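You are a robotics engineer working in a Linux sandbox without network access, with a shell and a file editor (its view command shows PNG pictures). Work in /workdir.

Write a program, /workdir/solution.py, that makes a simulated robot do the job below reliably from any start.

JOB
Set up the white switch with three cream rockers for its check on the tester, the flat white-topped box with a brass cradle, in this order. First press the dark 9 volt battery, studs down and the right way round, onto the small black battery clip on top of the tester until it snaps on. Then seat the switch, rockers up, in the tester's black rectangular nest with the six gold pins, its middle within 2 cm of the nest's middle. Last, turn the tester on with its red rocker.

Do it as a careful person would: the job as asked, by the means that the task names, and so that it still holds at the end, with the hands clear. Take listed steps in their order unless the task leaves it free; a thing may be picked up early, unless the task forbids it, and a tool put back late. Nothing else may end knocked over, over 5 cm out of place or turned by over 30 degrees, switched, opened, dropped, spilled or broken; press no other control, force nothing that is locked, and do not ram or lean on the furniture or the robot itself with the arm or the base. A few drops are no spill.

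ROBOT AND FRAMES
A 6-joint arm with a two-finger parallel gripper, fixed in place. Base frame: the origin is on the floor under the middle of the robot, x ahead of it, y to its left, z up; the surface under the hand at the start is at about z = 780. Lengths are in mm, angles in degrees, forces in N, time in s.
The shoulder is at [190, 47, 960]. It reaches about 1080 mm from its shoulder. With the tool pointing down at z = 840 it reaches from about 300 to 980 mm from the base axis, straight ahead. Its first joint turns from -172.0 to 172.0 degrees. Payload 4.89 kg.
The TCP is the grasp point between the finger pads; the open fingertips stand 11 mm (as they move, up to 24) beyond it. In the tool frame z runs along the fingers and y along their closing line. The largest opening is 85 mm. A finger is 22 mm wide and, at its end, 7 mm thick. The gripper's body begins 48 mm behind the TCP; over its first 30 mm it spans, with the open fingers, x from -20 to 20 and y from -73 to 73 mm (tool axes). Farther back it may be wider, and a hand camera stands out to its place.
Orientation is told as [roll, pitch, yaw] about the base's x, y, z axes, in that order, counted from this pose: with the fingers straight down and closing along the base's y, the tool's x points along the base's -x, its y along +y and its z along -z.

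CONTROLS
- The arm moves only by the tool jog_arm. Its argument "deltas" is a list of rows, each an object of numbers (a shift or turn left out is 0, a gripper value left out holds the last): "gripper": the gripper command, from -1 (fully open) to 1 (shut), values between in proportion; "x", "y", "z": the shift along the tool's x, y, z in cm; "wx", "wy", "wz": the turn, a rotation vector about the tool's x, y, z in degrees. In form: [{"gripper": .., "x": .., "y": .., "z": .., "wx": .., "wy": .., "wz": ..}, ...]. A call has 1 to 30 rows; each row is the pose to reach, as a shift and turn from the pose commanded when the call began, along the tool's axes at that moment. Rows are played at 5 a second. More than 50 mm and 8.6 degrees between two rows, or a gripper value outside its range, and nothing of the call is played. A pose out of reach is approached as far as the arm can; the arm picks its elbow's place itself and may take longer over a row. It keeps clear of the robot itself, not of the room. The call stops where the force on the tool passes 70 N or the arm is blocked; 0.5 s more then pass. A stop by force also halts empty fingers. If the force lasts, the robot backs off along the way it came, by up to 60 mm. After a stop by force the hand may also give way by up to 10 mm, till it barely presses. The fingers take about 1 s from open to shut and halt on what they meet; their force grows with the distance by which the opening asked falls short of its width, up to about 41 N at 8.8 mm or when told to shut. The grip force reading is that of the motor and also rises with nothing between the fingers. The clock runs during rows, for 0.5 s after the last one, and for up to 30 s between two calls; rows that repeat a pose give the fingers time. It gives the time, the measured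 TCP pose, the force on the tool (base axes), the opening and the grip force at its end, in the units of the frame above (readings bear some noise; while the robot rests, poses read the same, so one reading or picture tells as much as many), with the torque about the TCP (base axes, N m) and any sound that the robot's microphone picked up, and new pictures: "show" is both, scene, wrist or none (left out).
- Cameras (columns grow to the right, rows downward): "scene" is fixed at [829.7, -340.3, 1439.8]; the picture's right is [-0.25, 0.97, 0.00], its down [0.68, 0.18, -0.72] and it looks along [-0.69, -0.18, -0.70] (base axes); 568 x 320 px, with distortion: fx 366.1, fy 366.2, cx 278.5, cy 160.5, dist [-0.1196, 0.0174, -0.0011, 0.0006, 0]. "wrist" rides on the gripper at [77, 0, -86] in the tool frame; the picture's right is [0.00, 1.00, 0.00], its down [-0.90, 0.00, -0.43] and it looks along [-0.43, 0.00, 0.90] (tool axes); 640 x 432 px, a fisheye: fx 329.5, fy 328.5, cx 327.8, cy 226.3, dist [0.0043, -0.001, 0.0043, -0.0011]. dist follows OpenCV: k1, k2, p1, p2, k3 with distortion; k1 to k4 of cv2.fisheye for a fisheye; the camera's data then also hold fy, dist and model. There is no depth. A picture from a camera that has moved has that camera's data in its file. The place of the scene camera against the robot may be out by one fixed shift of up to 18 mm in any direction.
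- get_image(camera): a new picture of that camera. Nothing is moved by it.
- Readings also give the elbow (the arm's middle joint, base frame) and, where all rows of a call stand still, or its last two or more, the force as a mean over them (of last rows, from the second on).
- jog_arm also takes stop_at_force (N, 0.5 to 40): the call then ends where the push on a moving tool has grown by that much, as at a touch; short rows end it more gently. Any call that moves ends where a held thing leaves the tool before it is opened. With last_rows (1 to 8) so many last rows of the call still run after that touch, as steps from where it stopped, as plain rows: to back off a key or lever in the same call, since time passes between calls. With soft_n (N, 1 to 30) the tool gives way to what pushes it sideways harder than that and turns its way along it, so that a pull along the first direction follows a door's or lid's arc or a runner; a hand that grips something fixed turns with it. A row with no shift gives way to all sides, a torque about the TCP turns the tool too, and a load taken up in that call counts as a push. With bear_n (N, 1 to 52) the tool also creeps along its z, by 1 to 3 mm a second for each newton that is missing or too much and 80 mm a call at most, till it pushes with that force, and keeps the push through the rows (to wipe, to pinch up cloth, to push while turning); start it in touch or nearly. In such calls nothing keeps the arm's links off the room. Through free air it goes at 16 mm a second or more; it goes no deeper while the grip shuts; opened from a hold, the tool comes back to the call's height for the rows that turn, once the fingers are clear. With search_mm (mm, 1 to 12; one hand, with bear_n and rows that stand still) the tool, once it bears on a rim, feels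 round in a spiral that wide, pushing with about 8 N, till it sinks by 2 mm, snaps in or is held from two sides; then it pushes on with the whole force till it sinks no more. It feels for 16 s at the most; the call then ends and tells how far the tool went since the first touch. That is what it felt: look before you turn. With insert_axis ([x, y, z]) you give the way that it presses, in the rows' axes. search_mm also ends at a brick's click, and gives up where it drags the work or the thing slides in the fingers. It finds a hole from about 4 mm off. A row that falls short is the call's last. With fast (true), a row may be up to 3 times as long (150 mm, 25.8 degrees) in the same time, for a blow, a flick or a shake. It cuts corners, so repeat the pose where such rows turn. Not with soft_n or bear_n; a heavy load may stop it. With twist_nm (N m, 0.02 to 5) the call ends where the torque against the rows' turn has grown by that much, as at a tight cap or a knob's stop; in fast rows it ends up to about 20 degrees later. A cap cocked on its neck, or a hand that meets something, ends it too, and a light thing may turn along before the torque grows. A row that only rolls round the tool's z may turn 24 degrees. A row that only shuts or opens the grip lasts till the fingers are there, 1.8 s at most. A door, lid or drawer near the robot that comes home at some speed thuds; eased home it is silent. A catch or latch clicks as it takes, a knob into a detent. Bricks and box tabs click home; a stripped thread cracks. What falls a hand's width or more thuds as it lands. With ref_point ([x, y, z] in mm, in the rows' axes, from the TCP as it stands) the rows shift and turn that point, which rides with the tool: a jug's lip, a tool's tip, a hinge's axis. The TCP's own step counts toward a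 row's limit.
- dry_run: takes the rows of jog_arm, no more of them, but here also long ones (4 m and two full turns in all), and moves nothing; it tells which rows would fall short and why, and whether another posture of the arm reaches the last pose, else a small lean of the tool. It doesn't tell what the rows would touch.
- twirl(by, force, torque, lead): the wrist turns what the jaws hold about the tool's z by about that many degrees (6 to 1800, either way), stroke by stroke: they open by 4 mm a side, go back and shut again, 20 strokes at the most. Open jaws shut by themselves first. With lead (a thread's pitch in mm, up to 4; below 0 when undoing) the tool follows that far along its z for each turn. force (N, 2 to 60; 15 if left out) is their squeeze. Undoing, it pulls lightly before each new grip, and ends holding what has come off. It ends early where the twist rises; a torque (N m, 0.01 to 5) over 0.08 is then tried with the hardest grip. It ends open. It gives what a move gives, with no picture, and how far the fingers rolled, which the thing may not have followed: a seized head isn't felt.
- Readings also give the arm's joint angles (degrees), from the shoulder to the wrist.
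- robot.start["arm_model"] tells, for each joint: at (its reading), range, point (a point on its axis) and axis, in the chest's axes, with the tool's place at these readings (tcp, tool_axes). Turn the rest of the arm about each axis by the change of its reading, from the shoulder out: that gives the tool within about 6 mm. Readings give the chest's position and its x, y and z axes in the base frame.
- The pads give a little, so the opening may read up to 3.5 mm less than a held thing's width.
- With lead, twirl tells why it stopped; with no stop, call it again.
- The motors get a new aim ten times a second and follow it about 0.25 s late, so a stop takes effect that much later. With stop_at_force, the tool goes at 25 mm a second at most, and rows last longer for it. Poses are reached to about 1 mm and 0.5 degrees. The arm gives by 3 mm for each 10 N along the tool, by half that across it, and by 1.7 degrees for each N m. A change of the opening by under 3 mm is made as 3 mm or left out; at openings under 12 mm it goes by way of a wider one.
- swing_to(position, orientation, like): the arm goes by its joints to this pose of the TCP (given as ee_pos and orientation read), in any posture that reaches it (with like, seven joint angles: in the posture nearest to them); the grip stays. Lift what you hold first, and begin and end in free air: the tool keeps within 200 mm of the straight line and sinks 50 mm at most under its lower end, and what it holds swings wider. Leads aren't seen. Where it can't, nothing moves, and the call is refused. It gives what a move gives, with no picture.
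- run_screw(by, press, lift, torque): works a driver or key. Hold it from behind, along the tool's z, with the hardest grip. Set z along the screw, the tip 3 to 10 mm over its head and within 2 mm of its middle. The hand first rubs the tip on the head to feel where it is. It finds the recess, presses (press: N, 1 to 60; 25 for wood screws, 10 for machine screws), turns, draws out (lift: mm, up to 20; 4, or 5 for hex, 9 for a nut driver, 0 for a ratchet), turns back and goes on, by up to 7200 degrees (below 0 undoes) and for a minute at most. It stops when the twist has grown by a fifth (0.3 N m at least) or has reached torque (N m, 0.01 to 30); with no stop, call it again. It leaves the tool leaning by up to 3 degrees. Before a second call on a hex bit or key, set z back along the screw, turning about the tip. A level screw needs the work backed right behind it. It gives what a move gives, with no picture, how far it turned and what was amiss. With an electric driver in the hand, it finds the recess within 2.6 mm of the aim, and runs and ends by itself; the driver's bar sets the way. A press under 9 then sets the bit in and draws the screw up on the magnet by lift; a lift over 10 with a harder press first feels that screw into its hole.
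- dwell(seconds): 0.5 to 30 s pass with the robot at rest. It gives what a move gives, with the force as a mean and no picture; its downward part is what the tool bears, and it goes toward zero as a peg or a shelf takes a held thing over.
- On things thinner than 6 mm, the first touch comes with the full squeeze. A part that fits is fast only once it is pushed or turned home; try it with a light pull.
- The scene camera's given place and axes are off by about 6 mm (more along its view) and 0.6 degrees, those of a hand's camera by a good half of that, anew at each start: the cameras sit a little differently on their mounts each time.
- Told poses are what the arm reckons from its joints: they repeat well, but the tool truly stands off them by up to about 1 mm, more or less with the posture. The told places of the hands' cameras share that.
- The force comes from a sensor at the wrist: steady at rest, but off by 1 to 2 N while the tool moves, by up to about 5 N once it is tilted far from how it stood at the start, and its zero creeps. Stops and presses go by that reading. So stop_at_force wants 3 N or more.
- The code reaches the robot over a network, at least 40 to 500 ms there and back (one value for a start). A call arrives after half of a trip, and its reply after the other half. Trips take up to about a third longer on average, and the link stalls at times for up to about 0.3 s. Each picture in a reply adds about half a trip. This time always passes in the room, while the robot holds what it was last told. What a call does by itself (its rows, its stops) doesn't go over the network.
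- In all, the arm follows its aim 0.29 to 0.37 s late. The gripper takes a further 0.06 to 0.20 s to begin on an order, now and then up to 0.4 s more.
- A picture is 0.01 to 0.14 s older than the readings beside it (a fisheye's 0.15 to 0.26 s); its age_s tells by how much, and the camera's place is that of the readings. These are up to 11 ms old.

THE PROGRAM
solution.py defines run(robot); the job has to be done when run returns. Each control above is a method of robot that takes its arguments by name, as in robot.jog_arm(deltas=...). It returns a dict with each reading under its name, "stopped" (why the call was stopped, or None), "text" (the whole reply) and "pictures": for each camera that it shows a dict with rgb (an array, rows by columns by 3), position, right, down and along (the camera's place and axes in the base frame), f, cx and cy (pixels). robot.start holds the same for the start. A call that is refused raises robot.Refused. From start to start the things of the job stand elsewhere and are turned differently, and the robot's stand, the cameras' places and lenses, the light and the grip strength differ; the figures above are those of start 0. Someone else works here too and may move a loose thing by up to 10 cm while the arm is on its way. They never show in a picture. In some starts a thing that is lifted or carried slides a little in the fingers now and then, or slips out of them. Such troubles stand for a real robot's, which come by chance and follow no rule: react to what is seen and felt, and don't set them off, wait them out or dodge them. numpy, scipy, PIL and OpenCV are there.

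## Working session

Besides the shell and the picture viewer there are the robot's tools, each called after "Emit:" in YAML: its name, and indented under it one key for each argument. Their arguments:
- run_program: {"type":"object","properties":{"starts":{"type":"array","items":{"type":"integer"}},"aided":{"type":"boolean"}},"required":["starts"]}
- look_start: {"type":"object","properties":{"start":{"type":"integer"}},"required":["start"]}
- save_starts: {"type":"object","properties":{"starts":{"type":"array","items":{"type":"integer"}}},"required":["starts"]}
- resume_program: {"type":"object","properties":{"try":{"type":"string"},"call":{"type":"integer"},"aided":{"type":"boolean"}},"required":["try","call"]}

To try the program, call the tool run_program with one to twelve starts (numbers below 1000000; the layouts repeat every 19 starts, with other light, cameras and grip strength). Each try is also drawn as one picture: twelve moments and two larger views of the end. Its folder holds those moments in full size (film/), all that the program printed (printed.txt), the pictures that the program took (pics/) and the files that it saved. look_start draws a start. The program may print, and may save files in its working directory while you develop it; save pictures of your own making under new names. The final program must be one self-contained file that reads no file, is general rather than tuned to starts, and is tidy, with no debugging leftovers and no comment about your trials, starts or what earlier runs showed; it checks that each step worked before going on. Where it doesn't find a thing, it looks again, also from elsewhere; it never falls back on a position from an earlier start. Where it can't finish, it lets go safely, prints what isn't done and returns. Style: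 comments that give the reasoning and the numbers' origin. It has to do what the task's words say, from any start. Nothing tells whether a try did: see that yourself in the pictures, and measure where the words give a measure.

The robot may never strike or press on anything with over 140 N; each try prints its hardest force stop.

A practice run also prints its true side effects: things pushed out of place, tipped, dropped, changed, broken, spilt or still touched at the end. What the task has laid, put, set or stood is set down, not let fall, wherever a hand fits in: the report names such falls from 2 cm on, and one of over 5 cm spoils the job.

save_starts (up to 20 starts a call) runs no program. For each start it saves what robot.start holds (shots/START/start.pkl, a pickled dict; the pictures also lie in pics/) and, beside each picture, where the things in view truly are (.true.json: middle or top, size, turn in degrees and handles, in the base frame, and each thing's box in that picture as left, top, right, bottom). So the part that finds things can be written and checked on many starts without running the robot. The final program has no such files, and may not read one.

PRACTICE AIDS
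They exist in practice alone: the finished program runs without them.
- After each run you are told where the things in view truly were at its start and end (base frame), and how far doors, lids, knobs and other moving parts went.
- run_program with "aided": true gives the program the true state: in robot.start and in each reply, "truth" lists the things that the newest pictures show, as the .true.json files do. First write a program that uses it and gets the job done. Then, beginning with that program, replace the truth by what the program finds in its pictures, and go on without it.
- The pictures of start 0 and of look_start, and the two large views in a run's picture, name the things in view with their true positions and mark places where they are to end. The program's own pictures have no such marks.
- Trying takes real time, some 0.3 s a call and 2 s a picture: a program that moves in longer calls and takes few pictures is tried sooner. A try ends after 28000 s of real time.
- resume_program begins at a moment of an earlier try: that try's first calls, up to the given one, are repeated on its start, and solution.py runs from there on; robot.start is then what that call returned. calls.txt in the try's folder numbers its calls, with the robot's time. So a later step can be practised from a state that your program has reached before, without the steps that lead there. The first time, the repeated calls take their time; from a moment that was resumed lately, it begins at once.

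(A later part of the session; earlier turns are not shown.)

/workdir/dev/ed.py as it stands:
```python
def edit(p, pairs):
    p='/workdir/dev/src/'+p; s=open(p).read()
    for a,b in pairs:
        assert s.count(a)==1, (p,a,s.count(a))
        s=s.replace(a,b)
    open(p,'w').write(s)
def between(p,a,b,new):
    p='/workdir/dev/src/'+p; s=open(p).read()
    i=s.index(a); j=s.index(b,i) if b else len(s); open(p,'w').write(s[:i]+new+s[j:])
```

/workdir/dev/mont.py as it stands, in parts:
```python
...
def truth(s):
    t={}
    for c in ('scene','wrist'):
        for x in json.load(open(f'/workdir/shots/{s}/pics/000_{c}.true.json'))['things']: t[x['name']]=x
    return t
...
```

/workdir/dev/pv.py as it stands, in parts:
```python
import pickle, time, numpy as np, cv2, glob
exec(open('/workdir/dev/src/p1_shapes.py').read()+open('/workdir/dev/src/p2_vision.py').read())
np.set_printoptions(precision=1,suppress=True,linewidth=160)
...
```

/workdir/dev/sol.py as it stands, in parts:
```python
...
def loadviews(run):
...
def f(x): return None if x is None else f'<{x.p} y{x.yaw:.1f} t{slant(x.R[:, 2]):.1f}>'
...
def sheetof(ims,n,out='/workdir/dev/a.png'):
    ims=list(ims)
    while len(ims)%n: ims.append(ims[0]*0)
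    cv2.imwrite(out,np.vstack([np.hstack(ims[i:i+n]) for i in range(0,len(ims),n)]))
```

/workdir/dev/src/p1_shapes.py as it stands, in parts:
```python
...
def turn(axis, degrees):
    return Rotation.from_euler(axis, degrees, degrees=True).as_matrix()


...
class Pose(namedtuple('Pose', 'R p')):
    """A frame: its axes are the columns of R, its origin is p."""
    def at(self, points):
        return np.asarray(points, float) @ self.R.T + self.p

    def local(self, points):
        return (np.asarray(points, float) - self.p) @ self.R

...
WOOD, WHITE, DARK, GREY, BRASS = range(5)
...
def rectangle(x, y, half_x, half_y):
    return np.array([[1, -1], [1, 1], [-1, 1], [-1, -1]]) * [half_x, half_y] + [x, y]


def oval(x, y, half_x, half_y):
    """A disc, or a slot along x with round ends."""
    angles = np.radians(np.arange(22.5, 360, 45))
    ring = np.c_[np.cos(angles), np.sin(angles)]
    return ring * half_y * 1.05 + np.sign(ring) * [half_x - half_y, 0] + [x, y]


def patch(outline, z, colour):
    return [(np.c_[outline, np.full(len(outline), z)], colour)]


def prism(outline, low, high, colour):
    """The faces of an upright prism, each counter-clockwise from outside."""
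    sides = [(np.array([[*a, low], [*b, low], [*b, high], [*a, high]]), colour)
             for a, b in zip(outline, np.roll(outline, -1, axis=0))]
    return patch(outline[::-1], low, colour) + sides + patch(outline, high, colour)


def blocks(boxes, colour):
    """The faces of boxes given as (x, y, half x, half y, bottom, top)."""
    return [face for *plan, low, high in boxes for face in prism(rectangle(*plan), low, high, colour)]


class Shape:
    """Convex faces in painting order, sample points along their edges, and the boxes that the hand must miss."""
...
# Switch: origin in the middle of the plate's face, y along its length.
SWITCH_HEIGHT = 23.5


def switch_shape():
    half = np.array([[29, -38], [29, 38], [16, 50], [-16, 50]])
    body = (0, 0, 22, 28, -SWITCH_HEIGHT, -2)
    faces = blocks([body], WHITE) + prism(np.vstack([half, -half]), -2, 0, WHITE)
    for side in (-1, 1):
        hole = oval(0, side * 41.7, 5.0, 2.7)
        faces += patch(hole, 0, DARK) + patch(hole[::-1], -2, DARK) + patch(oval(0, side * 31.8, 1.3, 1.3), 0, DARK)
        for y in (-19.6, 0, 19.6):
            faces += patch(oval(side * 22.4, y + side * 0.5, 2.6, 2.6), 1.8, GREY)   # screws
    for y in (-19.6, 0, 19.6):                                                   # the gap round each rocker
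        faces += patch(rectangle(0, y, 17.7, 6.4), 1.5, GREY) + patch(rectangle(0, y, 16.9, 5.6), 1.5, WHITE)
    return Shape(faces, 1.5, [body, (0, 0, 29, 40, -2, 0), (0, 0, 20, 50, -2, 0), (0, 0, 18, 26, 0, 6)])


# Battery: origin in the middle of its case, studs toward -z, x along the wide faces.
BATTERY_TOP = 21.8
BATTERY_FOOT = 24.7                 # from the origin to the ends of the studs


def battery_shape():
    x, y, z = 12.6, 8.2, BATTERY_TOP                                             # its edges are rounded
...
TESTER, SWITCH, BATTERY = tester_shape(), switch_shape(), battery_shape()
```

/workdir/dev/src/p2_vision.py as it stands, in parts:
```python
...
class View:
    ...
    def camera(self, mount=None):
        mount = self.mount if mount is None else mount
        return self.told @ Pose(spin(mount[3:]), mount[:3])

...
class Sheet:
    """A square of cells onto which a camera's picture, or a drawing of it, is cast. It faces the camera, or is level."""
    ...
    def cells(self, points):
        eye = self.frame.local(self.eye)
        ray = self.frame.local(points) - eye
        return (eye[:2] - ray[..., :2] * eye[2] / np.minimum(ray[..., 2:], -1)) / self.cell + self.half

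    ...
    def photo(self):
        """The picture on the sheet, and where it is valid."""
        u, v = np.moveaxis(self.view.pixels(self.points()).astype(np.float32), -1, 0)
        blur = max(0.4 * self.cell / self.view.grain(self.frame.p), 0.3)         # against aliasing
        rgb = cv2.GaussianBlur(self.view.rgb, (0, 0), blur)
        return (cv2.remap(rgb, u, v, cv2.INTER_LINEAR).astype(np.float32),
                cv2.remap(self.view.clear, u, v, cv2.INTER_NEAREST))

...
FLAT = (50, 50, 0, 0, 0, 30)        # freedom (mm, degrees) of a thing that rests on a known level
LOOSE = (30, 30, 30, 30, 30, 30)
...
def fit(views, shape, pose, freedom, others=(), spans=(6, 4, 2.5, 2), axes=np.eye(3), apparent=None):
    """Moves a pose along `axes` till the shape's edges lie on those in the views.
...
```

View /workdir/runs/018_start15/film.png

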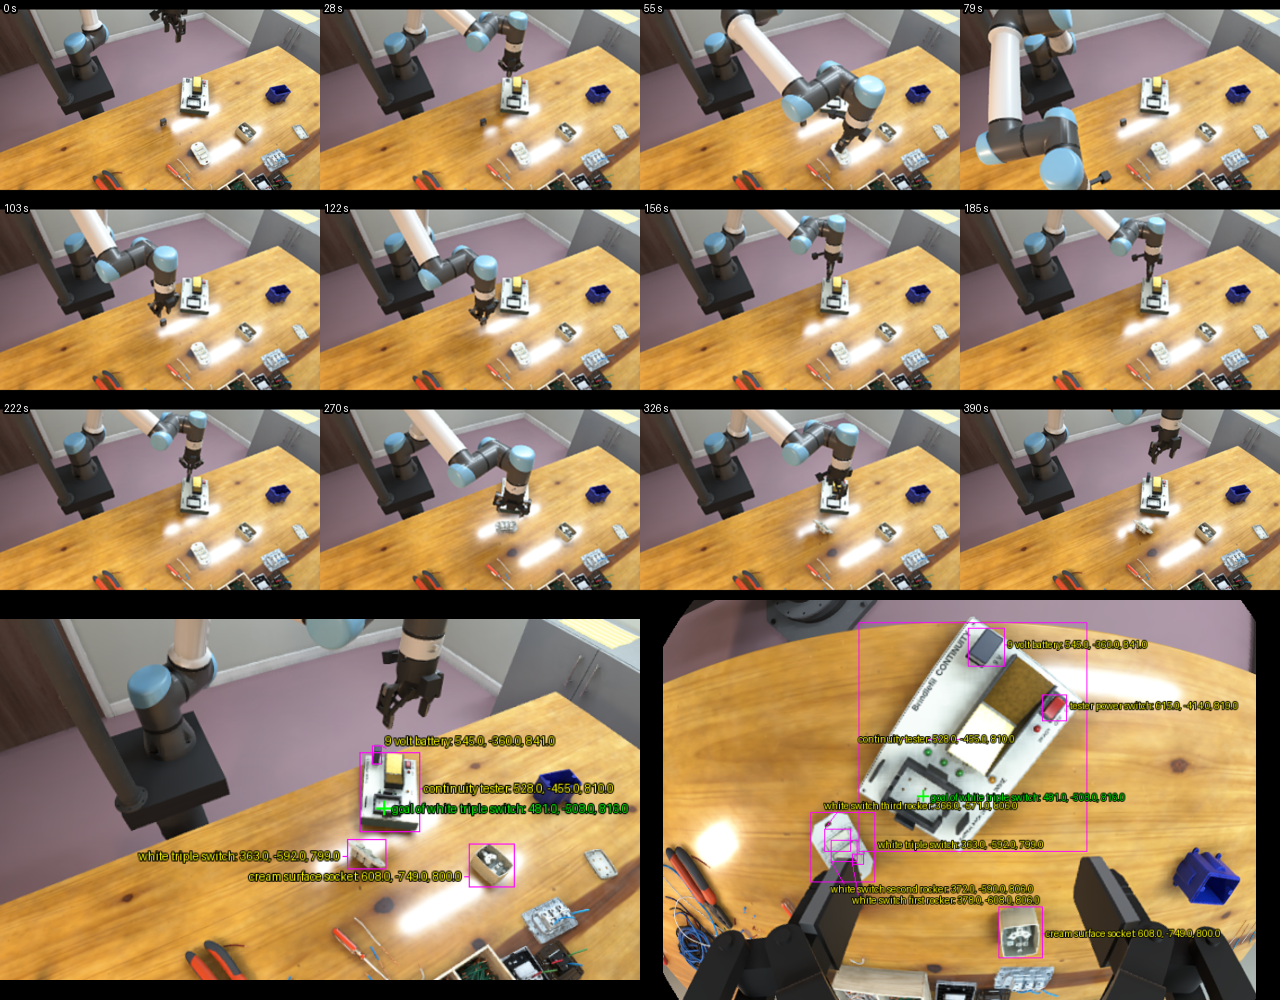

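```bash
cd /workdir/runs; awk '$1>=248' 018_start15/dbg.txt | grep -v "track_tester\|pattern\|File\|\^\|self\.\|raise\|try:" | cut -c1-250
```

```text
248.8   INJECT drop switch at [-119.2    2.5   62.5]
254.8   put_down -> None  
254.8  move switch -> False  
271.1      judge [0.74, 0.72, 0.35, 0.34, 0.35, 0.36] <[ 388.  -591.2  791. ] y-113.2 t180.0>
271.1   inspect switch [ 458.8 -550.4  879.4] <[ 458.8 -550.4  879.4] y42.7 t0.3> -> <[ 388.  -591.2  791. ] y-113.2 t180.0> v38 [11.1s]
271.1  find switch -> None <[ 388.  -591.2  791. ] y-113.2 t180.0>TRUE [387.0, -591.0, 798.0] y67.0 t180 [785.0, 810.0] [11.1s]
271.1   plan switch -> None  
275.6   free_spots [ 388.  -591.2  791. ] 70.00 -> ([ 367.  -597.2  780. ],[ 277.  -567.2  780. ],[ 427.  -627.2  780. ])  
275.6   plan switch -> None  
275.6   plan switch -> None  
275.6   plan switch -> None  
275.6   plan switch -> None  
275.6   plan switch -> None  
275.6   plan switch -> None  
275.6   plan switch -> None  
275.6   plan switch -> None  
275.6   plan switch -> Plan(w44.0 tcp[  0.   18.4 -26.1] a[ 0.  -0.9  0.5] goal<[ 367.  -597.2  827.7] y0.0 t70.0> h849)  
291.8   pick switch grip44.0 -> True w42.0 f38.4 
298.8   carry <[ 367.  -597.2  827.7] y0.0 t70.0> 848.67 -> True  
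298.8    in_hand  view42 -> None TRUE [367.0, -591.0, 847.0] y-180.0 t70 [796.0, 899.0] 
305.3        jog {'stop_at_force': 4} [367.2, -566.4, 835.6] F [-0.1, 2.0, 0.8] w 42.0  stopped in row 9: the force on the tool changed by as much a 
305.3    land <[ 367.  -566.5  837.1] y90.0 t129.0> 0 -> True  
305.3   set_down switch <[ 367.  -597.2  827.7] y0.0 t70.0> -> True  
309.1  move switch -> False  
326.0      judge [0.59, 0.64, 0.53, 0.39, 0.2, 0.0] <[ 467.  -508.8  813.4] y-128.1 t173.5>
326.0   inspect switch [ 367.  -597.2  827.7] <[ 367.  -597.2  827.7] y0.0 t70.0> -> <[ 467.  -508.8  813.4] y-128.1 t173.5> v44 [11.2s]
326.0  find switch -> None <[ 467.  -508.8  813.4] y-128.1 t173.5>TRUE [363.0, -592.0, 799.0] y-161.0 t49 [769.0, 829.0] [11.2s]
326.0   plan switch -> None  
329.5   free_spots [ 467.  -508.8  813.4] 70.00 -> ([ 341.  -589.8  780. ],[ 416.  -619.8  780. ],[ 326.  -424.8  780. ])  
329.5   plan switch -> None  
329.5   plan switch -> None  
329.5   plan switch -> None  
329.5   plan switch -> None  
329.5   plan switch -> None  
329.5   plan switch -> None  
329.5   plan switch -> None  
329.5   plan switch -> None  
329.5   plan switch -> None  
329.5   plan switch -> None  
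329.5   plan switch -> None  
329.5   plan switch -> None  
329.5  Traceback (most recent call last):
<run_path>.Unfinished: the switch lies where the hand cannot take it
329.5  put_down -> None  
337.9      judge [0.57] None
337.9    tumbled switch [ 467.  -508.8  813.4] -> (<[ 478.  -520.8  785. ] y-37.1 t92.1>,<[ 489.2 -503.4  798.1] y156.8 t99.6>,<[ 471.3 -515.4  803.4] y152.6 t87.2>)  [4.8s]
337.9      judge [0.67, 0.41, 0.64, 0.7, 0.97, 0.46, 0.73, 0.72] None
358.5      judge [0.13, 0.72, 0.28] None
358.5    tumbled switch [ 365.6 -595.8  786.5] -> (<[ 370.6 -593.2  797.6] y-161.9 t48.7>,<[ 371.2 -592.3  799.6] y11.6 t56.5>,<[ 362.8 -597.2  769.3] y22.2 t164.6>)  [4.8s]
358.5      judge [0.71, 0.72, 0.27, 0.46, 0.42, 0.29, 0.28, 0.37] None
368.9      judge [0.42, 0.62, 0.29, 0.54, 0.18, 0.27] <[ 467.1 -507.1  817.2] y-125.7 t173.4>
368.9   inspect switch [ 467.  -508.8  813.4] <[ 467.  -508.8  813.4] y-128.1 t173.5> -> <[ 467.1 -507.1  817.2] y-125.7 t173.4> v50 [26.2s]
368.9  find switch -> None <[ 467.1 -507.1  817.2] y-125.7 t173.4>TRUE [363.0, -592.0, 799.0] y-161.0 t49 [769.0, 829.0] [26.2s]
368.9   plan switch -> None  
372.5   free_spots [ 467.1 -507.1  817.2] 70.00 -> ([ 341.1 -588.1  780. ],[ 416.1 -618.1  780. ],[ 326.1 -438.1  780. ])  
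372.5   plan switch -> None  
372.5   plan switch -> None  
372.5   plan switch -> None  
372.5   plan switch -> None  
372.5   plan switch -> None  
372.5   plan switch -> None  
372.5   plan switch -> None  
372.5   plan switch -> None  
372.5   plan switch -> None  
372.5   plan switch -> None  
372.5   plan switch -> Plan(w44.0 tcp[  0.   15.2 -34.2] a[ 0.  -0.7  0.7] goal<[ 326.1 -438.1  829.6] y-135.0 t80.0> h893)  
377.2   pick switch grip44.0 -> False w84.8 f0.0 
377.2  move switch -> False  
384.3      judge [0.6] <[ 470.9 -507.3  810.9] y-133.9 t161.2>
384.3   inspect switch [ 467.1 -507.1  817.2] <[ 467.1 -507.1  817.2] y-125.7 t173.4> -> <[ 470.9 -507.3  810.9] y-133.9 t161.2> v54 
384.3  find switch -> None <[ 470.9 -507.3  810.9] y-133.9 t161.2>TRUE [363.0, -592.0, 799.0] y-161.0 t49 [769.0, 829.0] 
384.3   plan switch -> None  
386.7   free_spots [ 470.9 -507.3  810.9] 70.00 -> ([ 329.9 -588.3  780. ],[ 389.9 -603.3  780. ],[ 329.9 -423.3  780. ])  
386.7   plan switch -> None  
386.7   plan switch -> None  
386.7   plan switch -> None  
386.7   plan switch -> None  
386.7   plan switch -> None  
386.7   plan switch -> None  
386.7   plan switch -> None  
386.7   plan switch -> None  
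386.7   plan switch -> None  
386.7   plan switch -> None  
386.7   plan switch -> None  
386.7   plan switch -> None  
386.7  Traceback (most recent call last):
<run_path>.Unfinished: the switch lies where the hand cannot take it
386.7  put_down -> None  
```

```bash
cd /workdir/dev; cat > y1.py <<'E'
from sol import *
V=loadviews('018_start15')
print([(i,round(v.clock)) for i,v in enumerate(V) if v.clock>255])
ims=[]
for i,v in enumerate(V):
    if 300<v.clock<335:
        im=v.rgb[...,::-1].copy(); im=cv2.resize(im,(640,432)); cv2.putText(im,str(i),(40,40),0,1,(0,0,255),2); ims.append(im)
sheetof(ims[:6],2)
E
python y1.py
```

```text
[(37, 257), (38, 271), (39, 276), (40, 281), (41, 292), (42, 299), (43, 313), (44, 326), (45, 330), (46, 333), (47, 334), (48, 338), (49, 358), (50, 369), (51, 372), (52, 377), (53, 381), (54, 384), (55, 387), (56, 390)]
```

View /workdir/dev/a.png

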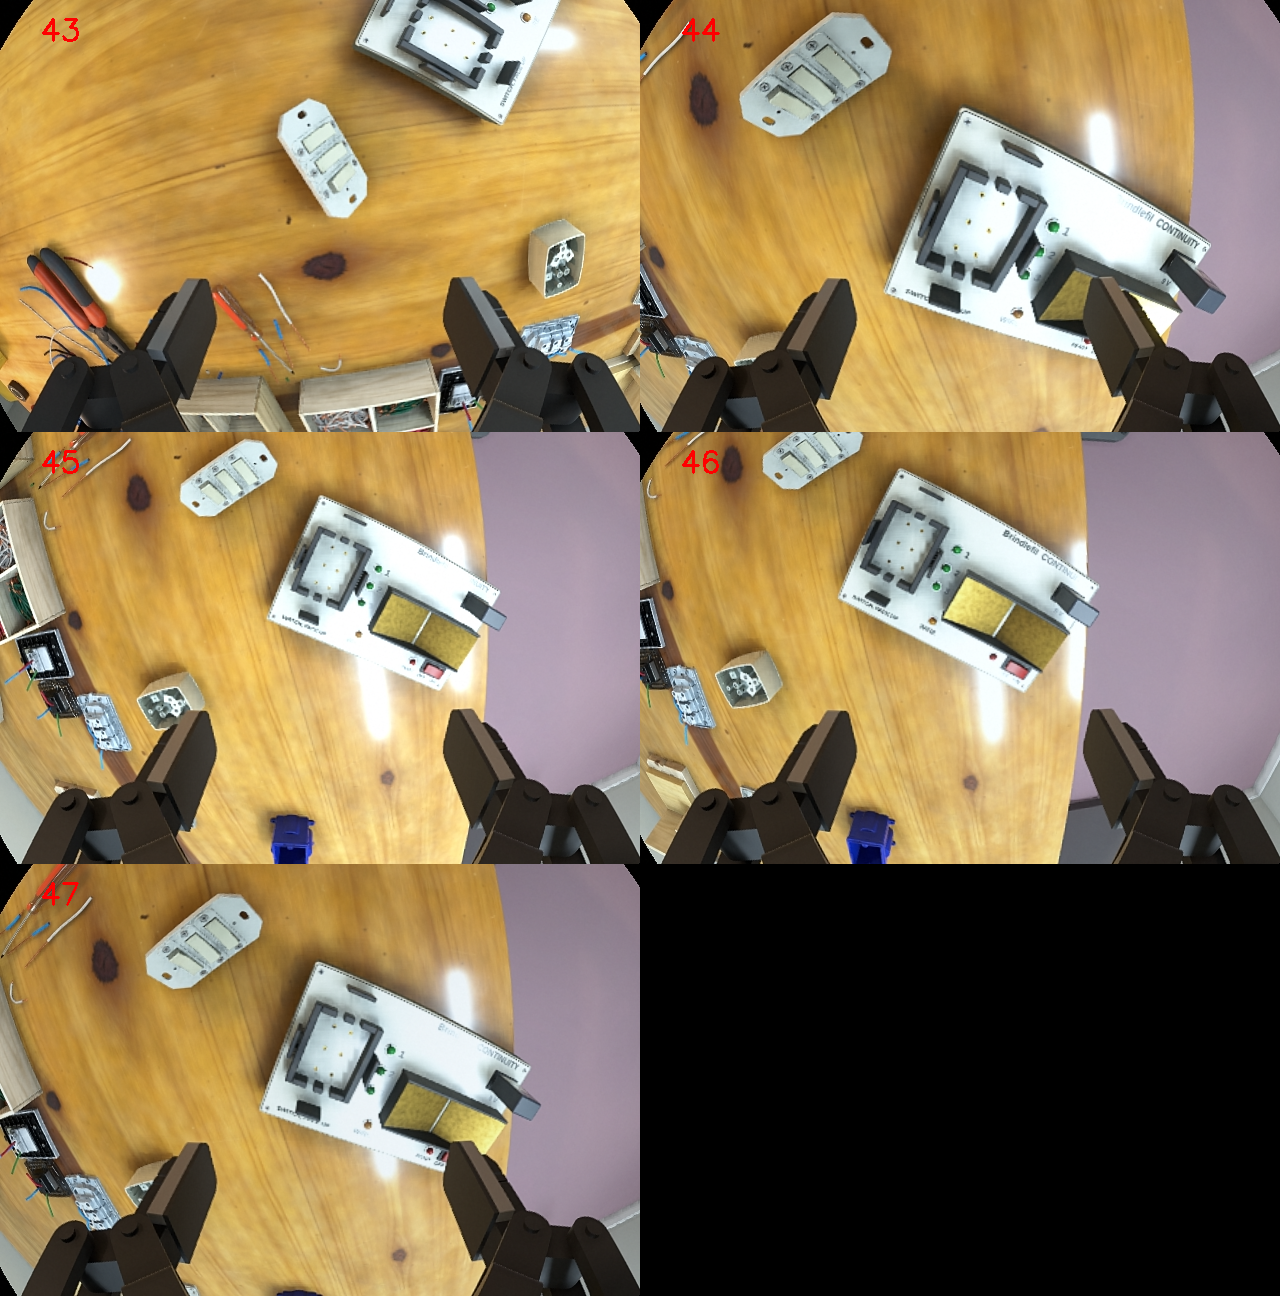

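```bash
cd /workdir/dev; cat > y1.py <<'E'
from sol import *
ims=[]
def crop(v,p,h=75,n=420):
    s=Sheet(v,p,h,2*h/n); im=s.photo()[0][::-1,:,::-1].astype(np.uint8); return cv2.resize(im,(n,n))
V=loadviews('018_start15')
for i in (38,40,41,42,49):
    v=V[i]; t=v.truth[S]; print(i,t['centre'],t['yaw'],t['tilt'],v.camera().p); ims.append(crop(v,np.array(t['centre']),70))
V=loadviews('018_start14')
for i,v in enumerate(V):
    t=v.truth[S]
    if t and t['tilt']>60: print(i,round(v.clock),t['centre'],t['yaw'],t['tilt'],np.linalg.norm(v.camera().p-t['centre']).round())
for i in (34,36,38,40):
    v=V[i]; t=v.truth[S]; ims.append(crop(v,np.array(t['centre']),70))
sheetof(ims,3)
E
python y1.py
```

```text
38 [387.0, -591.0, 798.0] 67.0 180 [ 439.2 -540.3  969.7]
40 [387.0, -591.0, 798.0] 67.0 180 [ 232.6 -522.4  993.2]
41 [388.0, -591.0, 798.0] 67.0 180 [ 343.6 -570.9  920.7]
42 [367.0, -591.0, 847.0] -180.0 70 [ 366.6 -459.7  851.4]
49 [363.0, -592.0, 799.0] -161.0 49 [ 382.  -526.   969.5]
31 226 [506.0, -609.0, 798.0] 90.0 180 305.0
32 239 [506.0, -609.0, 798.0] 90.0 180 193.0
33 243 [506.0, -609.0, 798.0] 90.0 180 351.0
34 252 [506.0, -609.0, 798.0] 90.0 180 269.0
35 263 [506.0, -611.0, 798.0] 89.0 180 136.0
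36 272 [506.0, -611.0, 798.0] 89.0 180 288.0
37 277 [506.0, -611.0, 798.0] 89.0 180 193.0
38 280 [506.0, -611.0, 798.0] 89.0 180 352.0
39 286 [506.0, -611.0, 798.0] 89.0 180 264.0
40 297 [507.0, -611.0, 798.0] 89.0 180 137.0
41 302 [372.0, -647.0, 852.0] 90.0 71 138.0
42 304 [372.0, -647.0, 843.0] 90.0 70 137.0
```

View /workdir/dev/a.png

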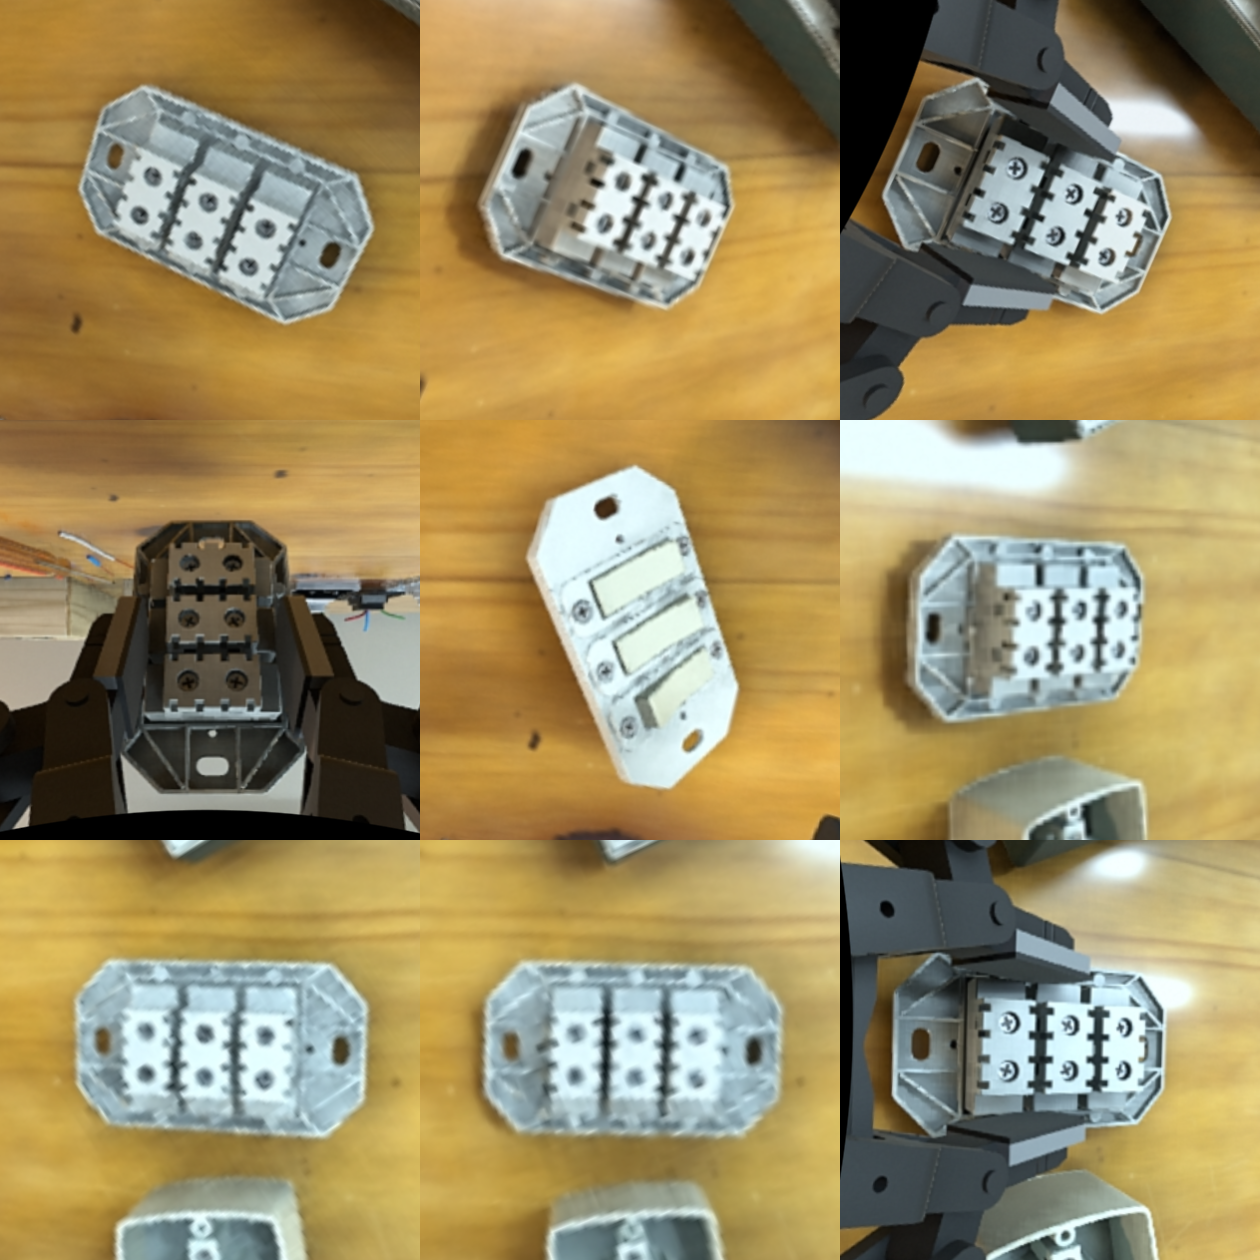

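```bash
cd /workdir/dev; cp -r src src_v2; python - <<'E'
from ed import *
between('p1_shapes.py','def switch_shape():','# Battery: origin','''def switch_shape():
    half = np.array([[29, -38], [29, 38], [16, 50], [-16, 50]])
    body = [(0, 0, 21, 28, -13, -PLATE), (0, 0, 13, 28, -SWITCH_HEIGHT, -13)]    # modules, terminal blocks
    plate = prism(np.vstack([half, -half]), -PLATE, 0, WHITE)
    # From behind the body hides the plate; from the front the plate hides the body.
    faces = plate[:1] + blocks(body, WHITE) + plate[1:]
    for side in (-1, 1):
        hole = oval(0, side * 41.7, 5.0, 2.7)
        faces = faces[:1] + patch(hole[::-1], -2, DARK) + faces[1:]
        faces += patch(hole, 0, DARK) + patch(oval(0, side * 31.8, 1.3, 1.3), 0, DARK)
        faces += patch(rectangle(0, side * 9.8, 12.5, 1.2)[::-1], -SWITCH_HEIGHT, GREY)          # gaps between the blocks
        for y in (-19.6, 0, 19.6):                                               # screws, in front and behind
            faces += patch(oval(side * 22.4, y + side * 0.5, 2.6, 2.6), 1.8, GREY)
            faces += patch(oval(side * 6.8, y, 2.9, 2.9)[::-1], -SWITCH_HEIGHT, GREY)
    for y in (-19.6, 0, 19.6):                                                   # the gap round each rocker
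        faces += patch(rectangle(0, y, 17.7, 6.4), 1.5, GREY) + patch(rectangle(0, y, 16.9, 5.6), 1.5, WHITE)
    return Shape(faces, 1.5, body + [(0, 0, 29, 40, -PLATE, 0), (0, 0, 20, 50, -PLATE, 0), (0, 0, 18, 26, 0, 6)])


''')
edit('p1_shapes.py',[("SWITCH_HEIGHT = 23.5\n","SWITCH_HEIGHT = 23.5\nPLATE = 4.0                         # the depth of the plate's rim\n")])
E
cat > y1.py <<'E'
from sol import *
ims=[]
def wire(v,p,h=65,n=620):
    s=Sheet(v,p.at([0,0,-10]),h,2*h/n); im=np.ascontiguousarray(s.photo()[0][:,:,::-1].astype(np.uint8))
    sh=SWITCH; c=s.cells(p.at(sh.corners))
    facing = ((p.local(s.eye) - sh.corners[sh.ends[:-1]]) * sh.normals).sum(1) > 0
    for k in np.flatnonzero(facing): cv2.polylines(im,[(c[sh.ends[k]:sh.ends[k+1]]*16).astype(np.int32)],True,(0,0,255),1,cv2.LINE_AA,4)
    return cv2.resize(im[::-1],(n,n))
V=loadviews('018_start15')
p=Pose(turn('z',67)@turn('y',180),np.array([387.,-591,786.5]))
for fr in (FLAT,LOOSE):
    q,s=fit([V[38],V[40],V[41]],SWITCH,p,fr); print(f(q),s,[fit([V[i]],SWITCH,q,FLAT,spans=())[1] for i in (38,40,41)])
q,s=fit([V[38],V[40],V[41]],SWITCH,p,FLAT)
for i in (38,40,41): ims.append(wire(V[i],q))
p=Pose(turn('z',-161)@turn('y',-49),np.array([370.6,-593.2,805.6]))
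for sg in (1,-1):
    p=Pose(turn('z',-161)@turn('y',49*sg),np.array([363.,-592,799])); p=Pose(p.R,p.at([0,0,11]))
    q,s=fit([V[43],V[44],V[49]],SWITCH,p,LOOSE,spans=(10,6,3,2)); print(f(p),f(q),s,q.at(SWITCH.corners)[:,2].min())
    if s>.6: ims.append(wire(V[49],q))
sheetof(ims[:4],2)
E
python y1.py
```

```text
<[ 387.8 -591.7  786.5] y-113.4 t180.0> 0.45240761478163494 [np.float64(0.5176470588235295), np.float64(0.36156351791530944), np.float64(0.47560975609756095)]
<[ 387.9 -591.3  789.1] y-113.0 t178.8> 0.7168338907469343 [np.float64(0.7647058823529411), np.float64(0.6784565916398714), np.float64(0.6910569105691057)]
<[ 355.2 -594.7  806.2] y-161.0 t49.0> <[ 352.3 -598.2  803.5] y-144.1 t48.6> 0.16145181476846057 771.3136802768872
<[ 370.8 -589.3  806.2] y-161.0 t49.0> <[ 370.9 -590.4  805.2] y-161.8 t48.0> 0.9243697478991597 779.6153016313292
```

View /workdir/dev/a.png

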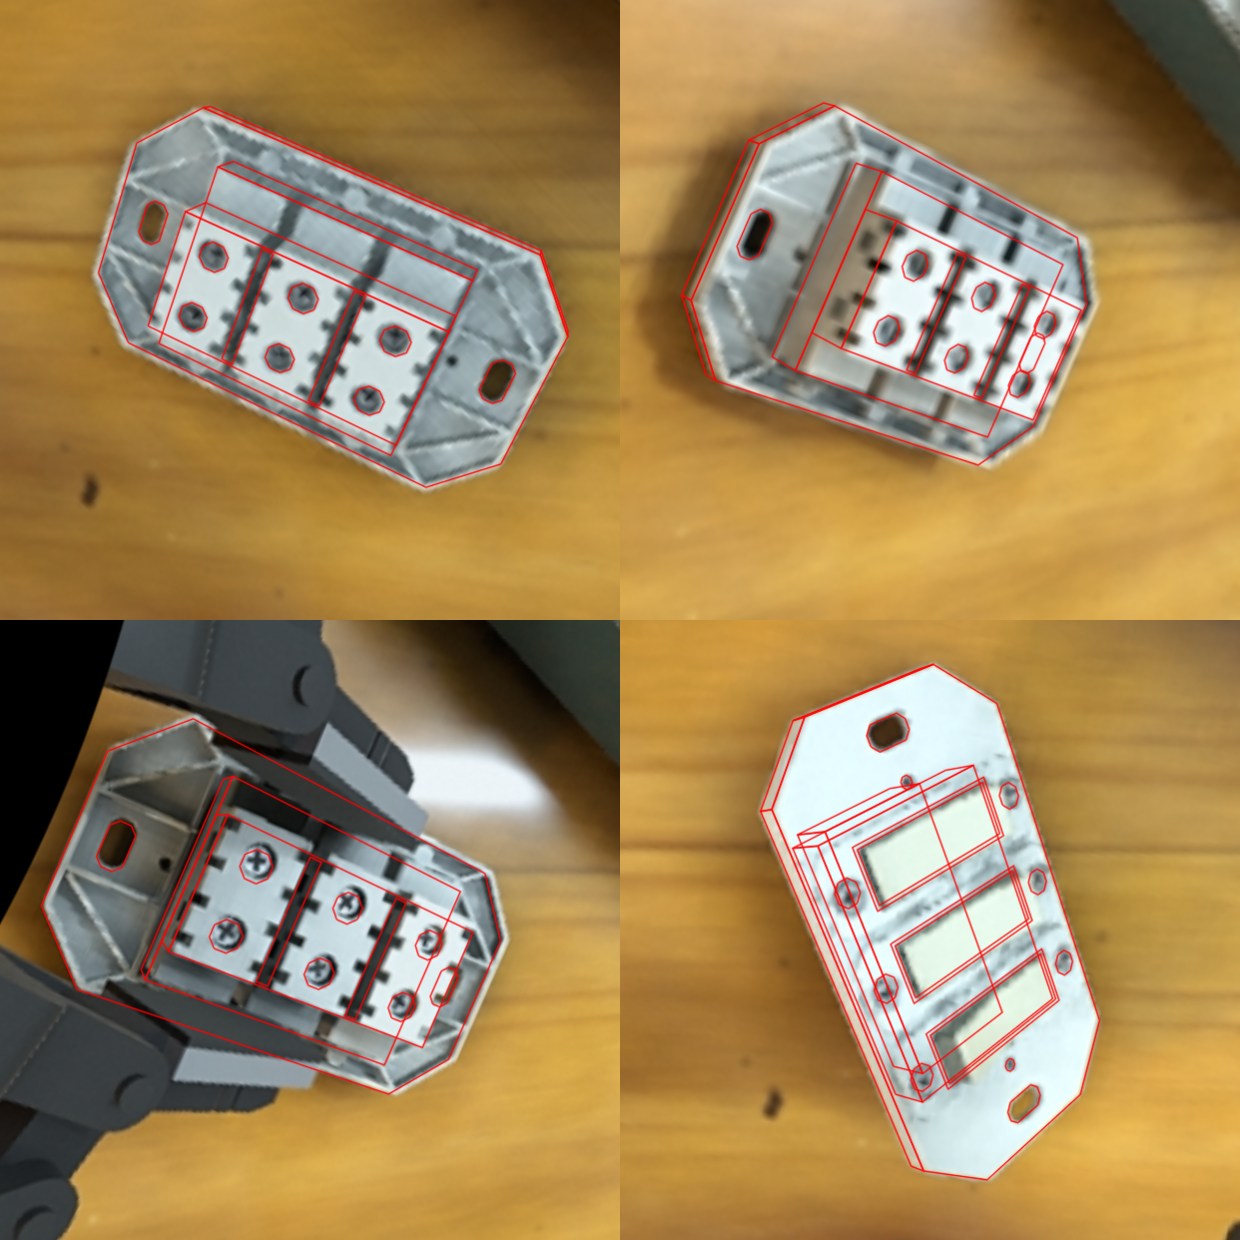

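```bash
cd /workdir/runs; awk '$1>=238 && $1<=330' 018_start14/dbg.txt | grep -v "track_tester\|pattern\|plan switch -> None" | cut -c1-230; echo; awk '$1>=96 && $1<=260' 018_start18/dbg.txt | grep -v "track_tester\|pattern\|plan battery -> None\|put_down\|inspect\|move " | cut -c1-230
```

```text
239.1      judge [0.64, 0.65, 0.64, 0.64] <[ 506.3 -609.9  788.5] y-90.8 t173.1>
239.1   inspect switch [ 499.7 -556.3  908.3] <[ 499.7 -556.3  908.3] y11.4 t0.1> -> <[ 506.3 -609.9  788.5] y-90.8 t173.1> v32 [10.4s]
239.1  find switch -> None <[ 506.3 -609.9  788.5] y-90.8 t173.1>TRUE [506.0, -609.0, 798.0] y90.0 t180 [785.0, 810.0] [10.4s]
243.2   free_spots [ 506.3 -609.9  788.5] 70.00 -> ([ 380.3 -600.9  780. ],[ 590.3 -600.9  780. ],[ 365.3 -540.9  780. ])  
243.2   plan switch -> Plan(w44.0 tcp[  0.   18.4 -26.1] a[ 0.  -0.9  0.5] goal<[ 380.3 -600.9  827.7] y0.0 t70.0> h855)  
268.3   pick switch grip44.0 -> False w85.2 f0.1 
268.3  move switch -> False  
276.7      judge [0.8] <[ 506.8 -611.2  791.1] y-91.2 t179.8>
276.7   inspect switch [ 506.3 -609.9  788.5] <[ 506.3 -609.9  788.5] y-90.8 t173.1> -> <[ 506.8 -611.2  791.1] y-91.2 t179.8> v37 
276.7  find switch -> None <[ 506.8 -611.2  791.1] y-91.2 t179.8>TRUE [506.0, -611.0, 798.0] y89.0 t180 [785.0, 810.0] 
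279.8   free_spots [ 506.8 -611.2  791.1] 70.00 -> ([ 380.8 -587.2  780. ],[ 365.8 -647.2  780. ],[ 590.8 -602.2  780. ])  
279.8   plan switch -> Plan(w44.0 tcp[  0.   18.4 -26.1] a[ 0.  -0.9  0.5] goal<[ 365.8 -647.2  827.7] y-90.0 t70.0> h855)  
297.0   pick switch grip44.0 -> True w42.0 f34.8 
302.5   carry <[ 365.8 -647.2  827.7] y-90.0 t70.0> 854.67 -> True  
302.5    in_hand  view41 -> None TRUE [372.0, -647.0, 852.0] y90.0 t71 [800.0, 903.0] 
304.2    in_hand  view42 -> None TRUE [372.0, -647.0, 843.0] y90.0 t70 [792.0, 895.0] 
309.9        jog {'stop_at_force': 4} [396.6, -647.3, 837.6] F [3.1, 0.2, 2.3] w 42.0  stopped in row 7: the force on the tool changed by as much a 
309.9    land <[ 396.7 -647.2  836.5] y-0.0 t129.0> 0 -> True  
309.9   set_down switch <[ 365.8 -647.2  827.7] y-90.0 t70.0> -> True  
313.6  move switch -> False  
323.1      judge [0.88, 0.87, 0.32, 0.27, 0.87] <[ 390.3 -644.2  803.5] y126.5 t0.0>
323.1   inspect switch [ 365.8 -647.2  827.7] <[ 365.8 -647.2  827.7] y-90.0 t70.0> -> <[ 390.3 -644.2  803.5] y126.5 t0.0> v44 [3.6s]
323.1  find switch -> None <[ 390.3 -644.2  803.5] y126.5 t0.0>TRUE [390.0, -644.0, 792.0] y127.0 t0 [780.0, 805.0] [3.6s]
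323.1   plan switch -> Plan(w58.0 tcp[  0.  -26.    2.6] a[ 0.  0. -1.] goal<[ 630.6 -414.   839.5] y26.8 t0.0> h908)  

 97.0   INJECT drop battery at [88.7 50.8 55. ]
115.2      judge [0.17, 0.8, 0.2, 0.27, 0.37, 0.3, 0.67] <[ 307.6 -489.5  804.7] y154.7 t180.0>
115.2  find battery -> None <[ 307.6 -489.5  804.7] y154.7 t180.0>TRUE [250.0, -530.0, 803.0] y-179.0 t0 [780.0, 827.0] [8.3s]
118.3   free_spots [ 307.6 -489.5  804.7] 41.80 -> ([ 271.6 -525.5  780. ],[ 331.6 -555.5  780. ],[ 211.6 -495.5  780. ])  
118.3   plan battery -> Plan(w17.0 tcp[-22.6  -0.  -28.6] a[0.7 0.  0.7] goal<[ 331.6 -555.5  793. ] y0.0 t90.0> h844)  
133.8   pick battery grip17.0 -> True w17.3 f31.8 
139.0   carry <[ 331.6 -555.5  793. ] y0.0 t90.0> 843.70 -> True  
139.0    in_hand  view16 -> <[ 8.2  0.4 34.8] y-180.0 t45.0> moved <[-3.6 -0.4  1.8] y0.0 t0.0> world <[ 332.7 -555.9  847.5] y-179.8 t90.1> TRUE [333.0, -555.0, 843.0] y7.0 t87 [828.0, 857.0] 
142.3    in_hand  view17 -> <[ 7.9  0.4 35.7] y180.0 t45.0> moved <[-2.8 -0.4  2.2] y-0.0 t0.0> world <[ 332.7 -555.4  801.4] y144.4 t90.1> TRUE [333.0, -555.0, 798.0] y7.0 t87 [783.0, 812.0] 
146.5        jog {'stop_at_force': 4} [300.9, -554.5, 818.2] F [0.8, 1.2, 1.6] w 17.3  stopped in row 2: the force on the tool changed by as much a 
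146.5    land <[ 300.7 -555.1  812.7] y0.0 t135.0> 0 -> False  
147.8    in_hand  view18 -> <[ 7.7  0.  36.2] y-180.0 t45.0> moved <[-2.3 -0.   2.4] y0.0 t0.0> world <[ 331.5 -554.8  807.5] y154.5 t90.3> TRUE [331.0, -554.0, 804.0] y8.0 t87 [790.0, 819.0] 
152.8        jog {'stop_at_force': 4} [300.6, -554.9, 818.0] F [0.5, 0.4, 1.1] w 17.3  stopped in row 3: the force on the tool changed by as much a 
152.8    land <[ 300.5 -555.4  813.2] y-0.0 t135.0> 0 -> False  
154.1    in_hand  view19 -> <[ 7.6  0.6 35.9] y-180.0 t45.0> moved <[-2.5 -0.6  2.1] y0.0 t0.0> world <[ 331.3 -555.3  807.5] y89.7 t90.0> TRUE [331.0, -555.0, 804.0] y11.0 t87 [789.0, 818.0] 
157.9        jog {'stop_at_force': 4} [300.9, -555.4, 817.8] F [1.4, 1.5, 1.2] w 17.3  stopped in row 3: the force on the tool changed by as much a 
157.9    land <[ 300.8 -554.8  813. ] y-0.0 t135.0> 0 -> False  
159.2    in_hand  view20 -> <[ 8.   0.2 35.5] y-180.0 t45.0> moved <[-3.  -0.2  2. ] y0.0 t0.0> world <[ 331.4 -555.4  808. ] y-119.4 t90.2> TRUE [331.0, -555.0, 804.0] y-1.0 t87 [790.0, 818.0] 
162.4        jog {'stop_at_force': 4} [301.0, -555.2, 817.7] F [0.2, 0.9, 1.1] w 17.3  stopped in row 2: the force on the tool changed by as much a 
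162.4    land <[ 300.9 -555.2  812.4] y-0.0 t135.0> 0 -> False  
163.7    in_hand  view21 -> <[ 7.5  0.4 36.3] y180.0 t45.0> moved <[-2.1 -0.4  2.4] y-0.0 t0.0> world <[ 332.3 -555.4  807.1] y-34.9 t89.8> TRUE [332.0, -555.0, 804.0] y3.0 t87 [790.0, 818.0] 
168.6        jog {'stop_at_force': 4} [300.5, -554.2, 817.8] F [0.4, 1.6, 1.2] w 17.3  stopped in row 3: the force on the tool changed by as much a 
168.6    land <[ 300.5 -555.1  813.4] y0.0 t135.0> 0 -> False  
169.9    in_hand  view22 -> <[ 4.4  0.3 43.3] y-180.0 t45.0> moved <[ 5.1 -0.3  5.1] y0.0 t0.0> world <[ 334.3 -554.5  800. ] y-34.9 t89.9> TRUE [331.0, -554.0, 804.0] y3.0 t87 [789.0, 818.0] 
175.1        jog {'stop_at_force': 4} [297.8, -555.6, 817.9] F [1.1, 1.6, 0.7] w 17.3  stopped in row 10: the force on the tool changed by as much  
175.1    land <[ 297.8 -555.1  820.5] y-0.0 t135.0> 0 -> True  
175.1   set_down battery <[ 331.6 -555.5  793. ] y0.0 t90.0> -> True  [2.1s]
186.7      judge [0.68, 0.54] <[ 328.8 -555.1  793. ] y-0.2 t90.0>
186.7  find battery -> None <[ 328.8 -555.1  793. ] y-0.2 t90.0>TRUE [328.0, -555.0, 793.0] y0.0 t90 [780.0, 806.0] 
189.9   free_spots [ 328.8 -555.1  793. ] 41.80 -> ([ 322.8 -561.1  780. ],[ 262.8 -546.1  780. ],[ 277.8 -606.1  780. ])  
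189.9   plan battery -> Plan(w17.0 tcp[-14.5   0.   14.5] a[ 0.7  0.  -0.7] goal<[ 277.8 -606.1  804.7] y-45.0 t0.0> h844)  
205.5   pick battery grip17.0 -> True w17.3 f31.6 
210.8   carry <[ 277.8 -606.1  804.7] y-45.0 t0.0> 843.70 -> True  
210.8    in_hand  view28 -> <[-0.5  0.1 19.9] y180.0 t135.0> moved <[0.  0.1 0.6] y0.0 t0.0> world <[ 279.  -606.2  844.4] y-44.9 t0.1> TRUE [279.0, -607.0, 843.0] y-45.0 t0 [820.0, 866.0] 
213.7    in_hand  view29 -> <[-0.9 -0.  19.7] y180.0 t135.0> moved <[ 0.1 -0.   1. ] y0.0 t0.0> world <[ 277.2 -605.7  815. ] y-44.9 t0.1> TRUE [278.0, -606.0, 813.0] y-45.0 t0 [790.0, 837.0] 
219.2        jog {'stop_at_force': 4} [267.4, -595.7, 818.2] F [0.5, 1.7, 1.0] w 17.3  stopped in row 6: the force on the tool changed by as much a 
219.2    land <[ 267.5 -595.8  818. ] y135.0 t135.0> 0 -> True  
219.2   set_down battery <[ 277.8 -606.1  804.7] y-45.0 t0.0> -> True  
230.0      judge [0.64, 0.63] <[ 278.9 -606.2  804.7] y-44.1 t0.0>
230.0  find battery -> None <[ 278.9 -606.2  804.7] y-44.1 t0.0>TRUE [279.0, -606.0, 803.0] y-45.0 t0 [780.0, 827.0] 
230.0   plan battery -> Plan(w26.0 tcp[ 0.   0.  11.9] a[ 0.  0. -1.] goal<[ 319.4 -424.9  844. ] y-24.1 t0.0> h871)  
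243.8   pick battery grip26.0 -> True w26.0 f32.0 
247.9   carry <[ 319.4 -424.9  844. ] y-24.1 t0.0> 871.00 -> True  
247.9    in_hand  view34 -> <[ 0.7  0.3 14.3] y-90.0 t180.0> moved <[-0.3 -0.  -2.2] y0.0 t0.0> world <[ 319.  -425.6  869.6] y-24.0 t0.1> TRUE [319.0, -425.0, 868.0] y-24.0 t0 [844.0, 891.0] 
250.1    in_hand  view35 -> <[ 0.5  0.1 14.8] y-90.0 t180.0> moved <[-0.1  0.2 -2.7] y0.0 t0.0> world <[ 319.9 -424.9  853.1] y-24.1 t0.1> TRUE [320.0, -424.0, 852.0] y-24.0 t0 [829.0, 875.0] 
255.7        jog {'stop_at_force': 4} [319.2, -424.7, 859.5] F [0.1, -0.2, 0.3] w 26.0  stopped in row 7: the force on the tool changed by as much a 
255.7    land <[ 319.6 -424.5  858.8] y-113.7 t180.0> 0 -> True  
255.7   set_down battery <[ 319.4 -424.9  844. ] y-24.1 t0.0> -> True  
```

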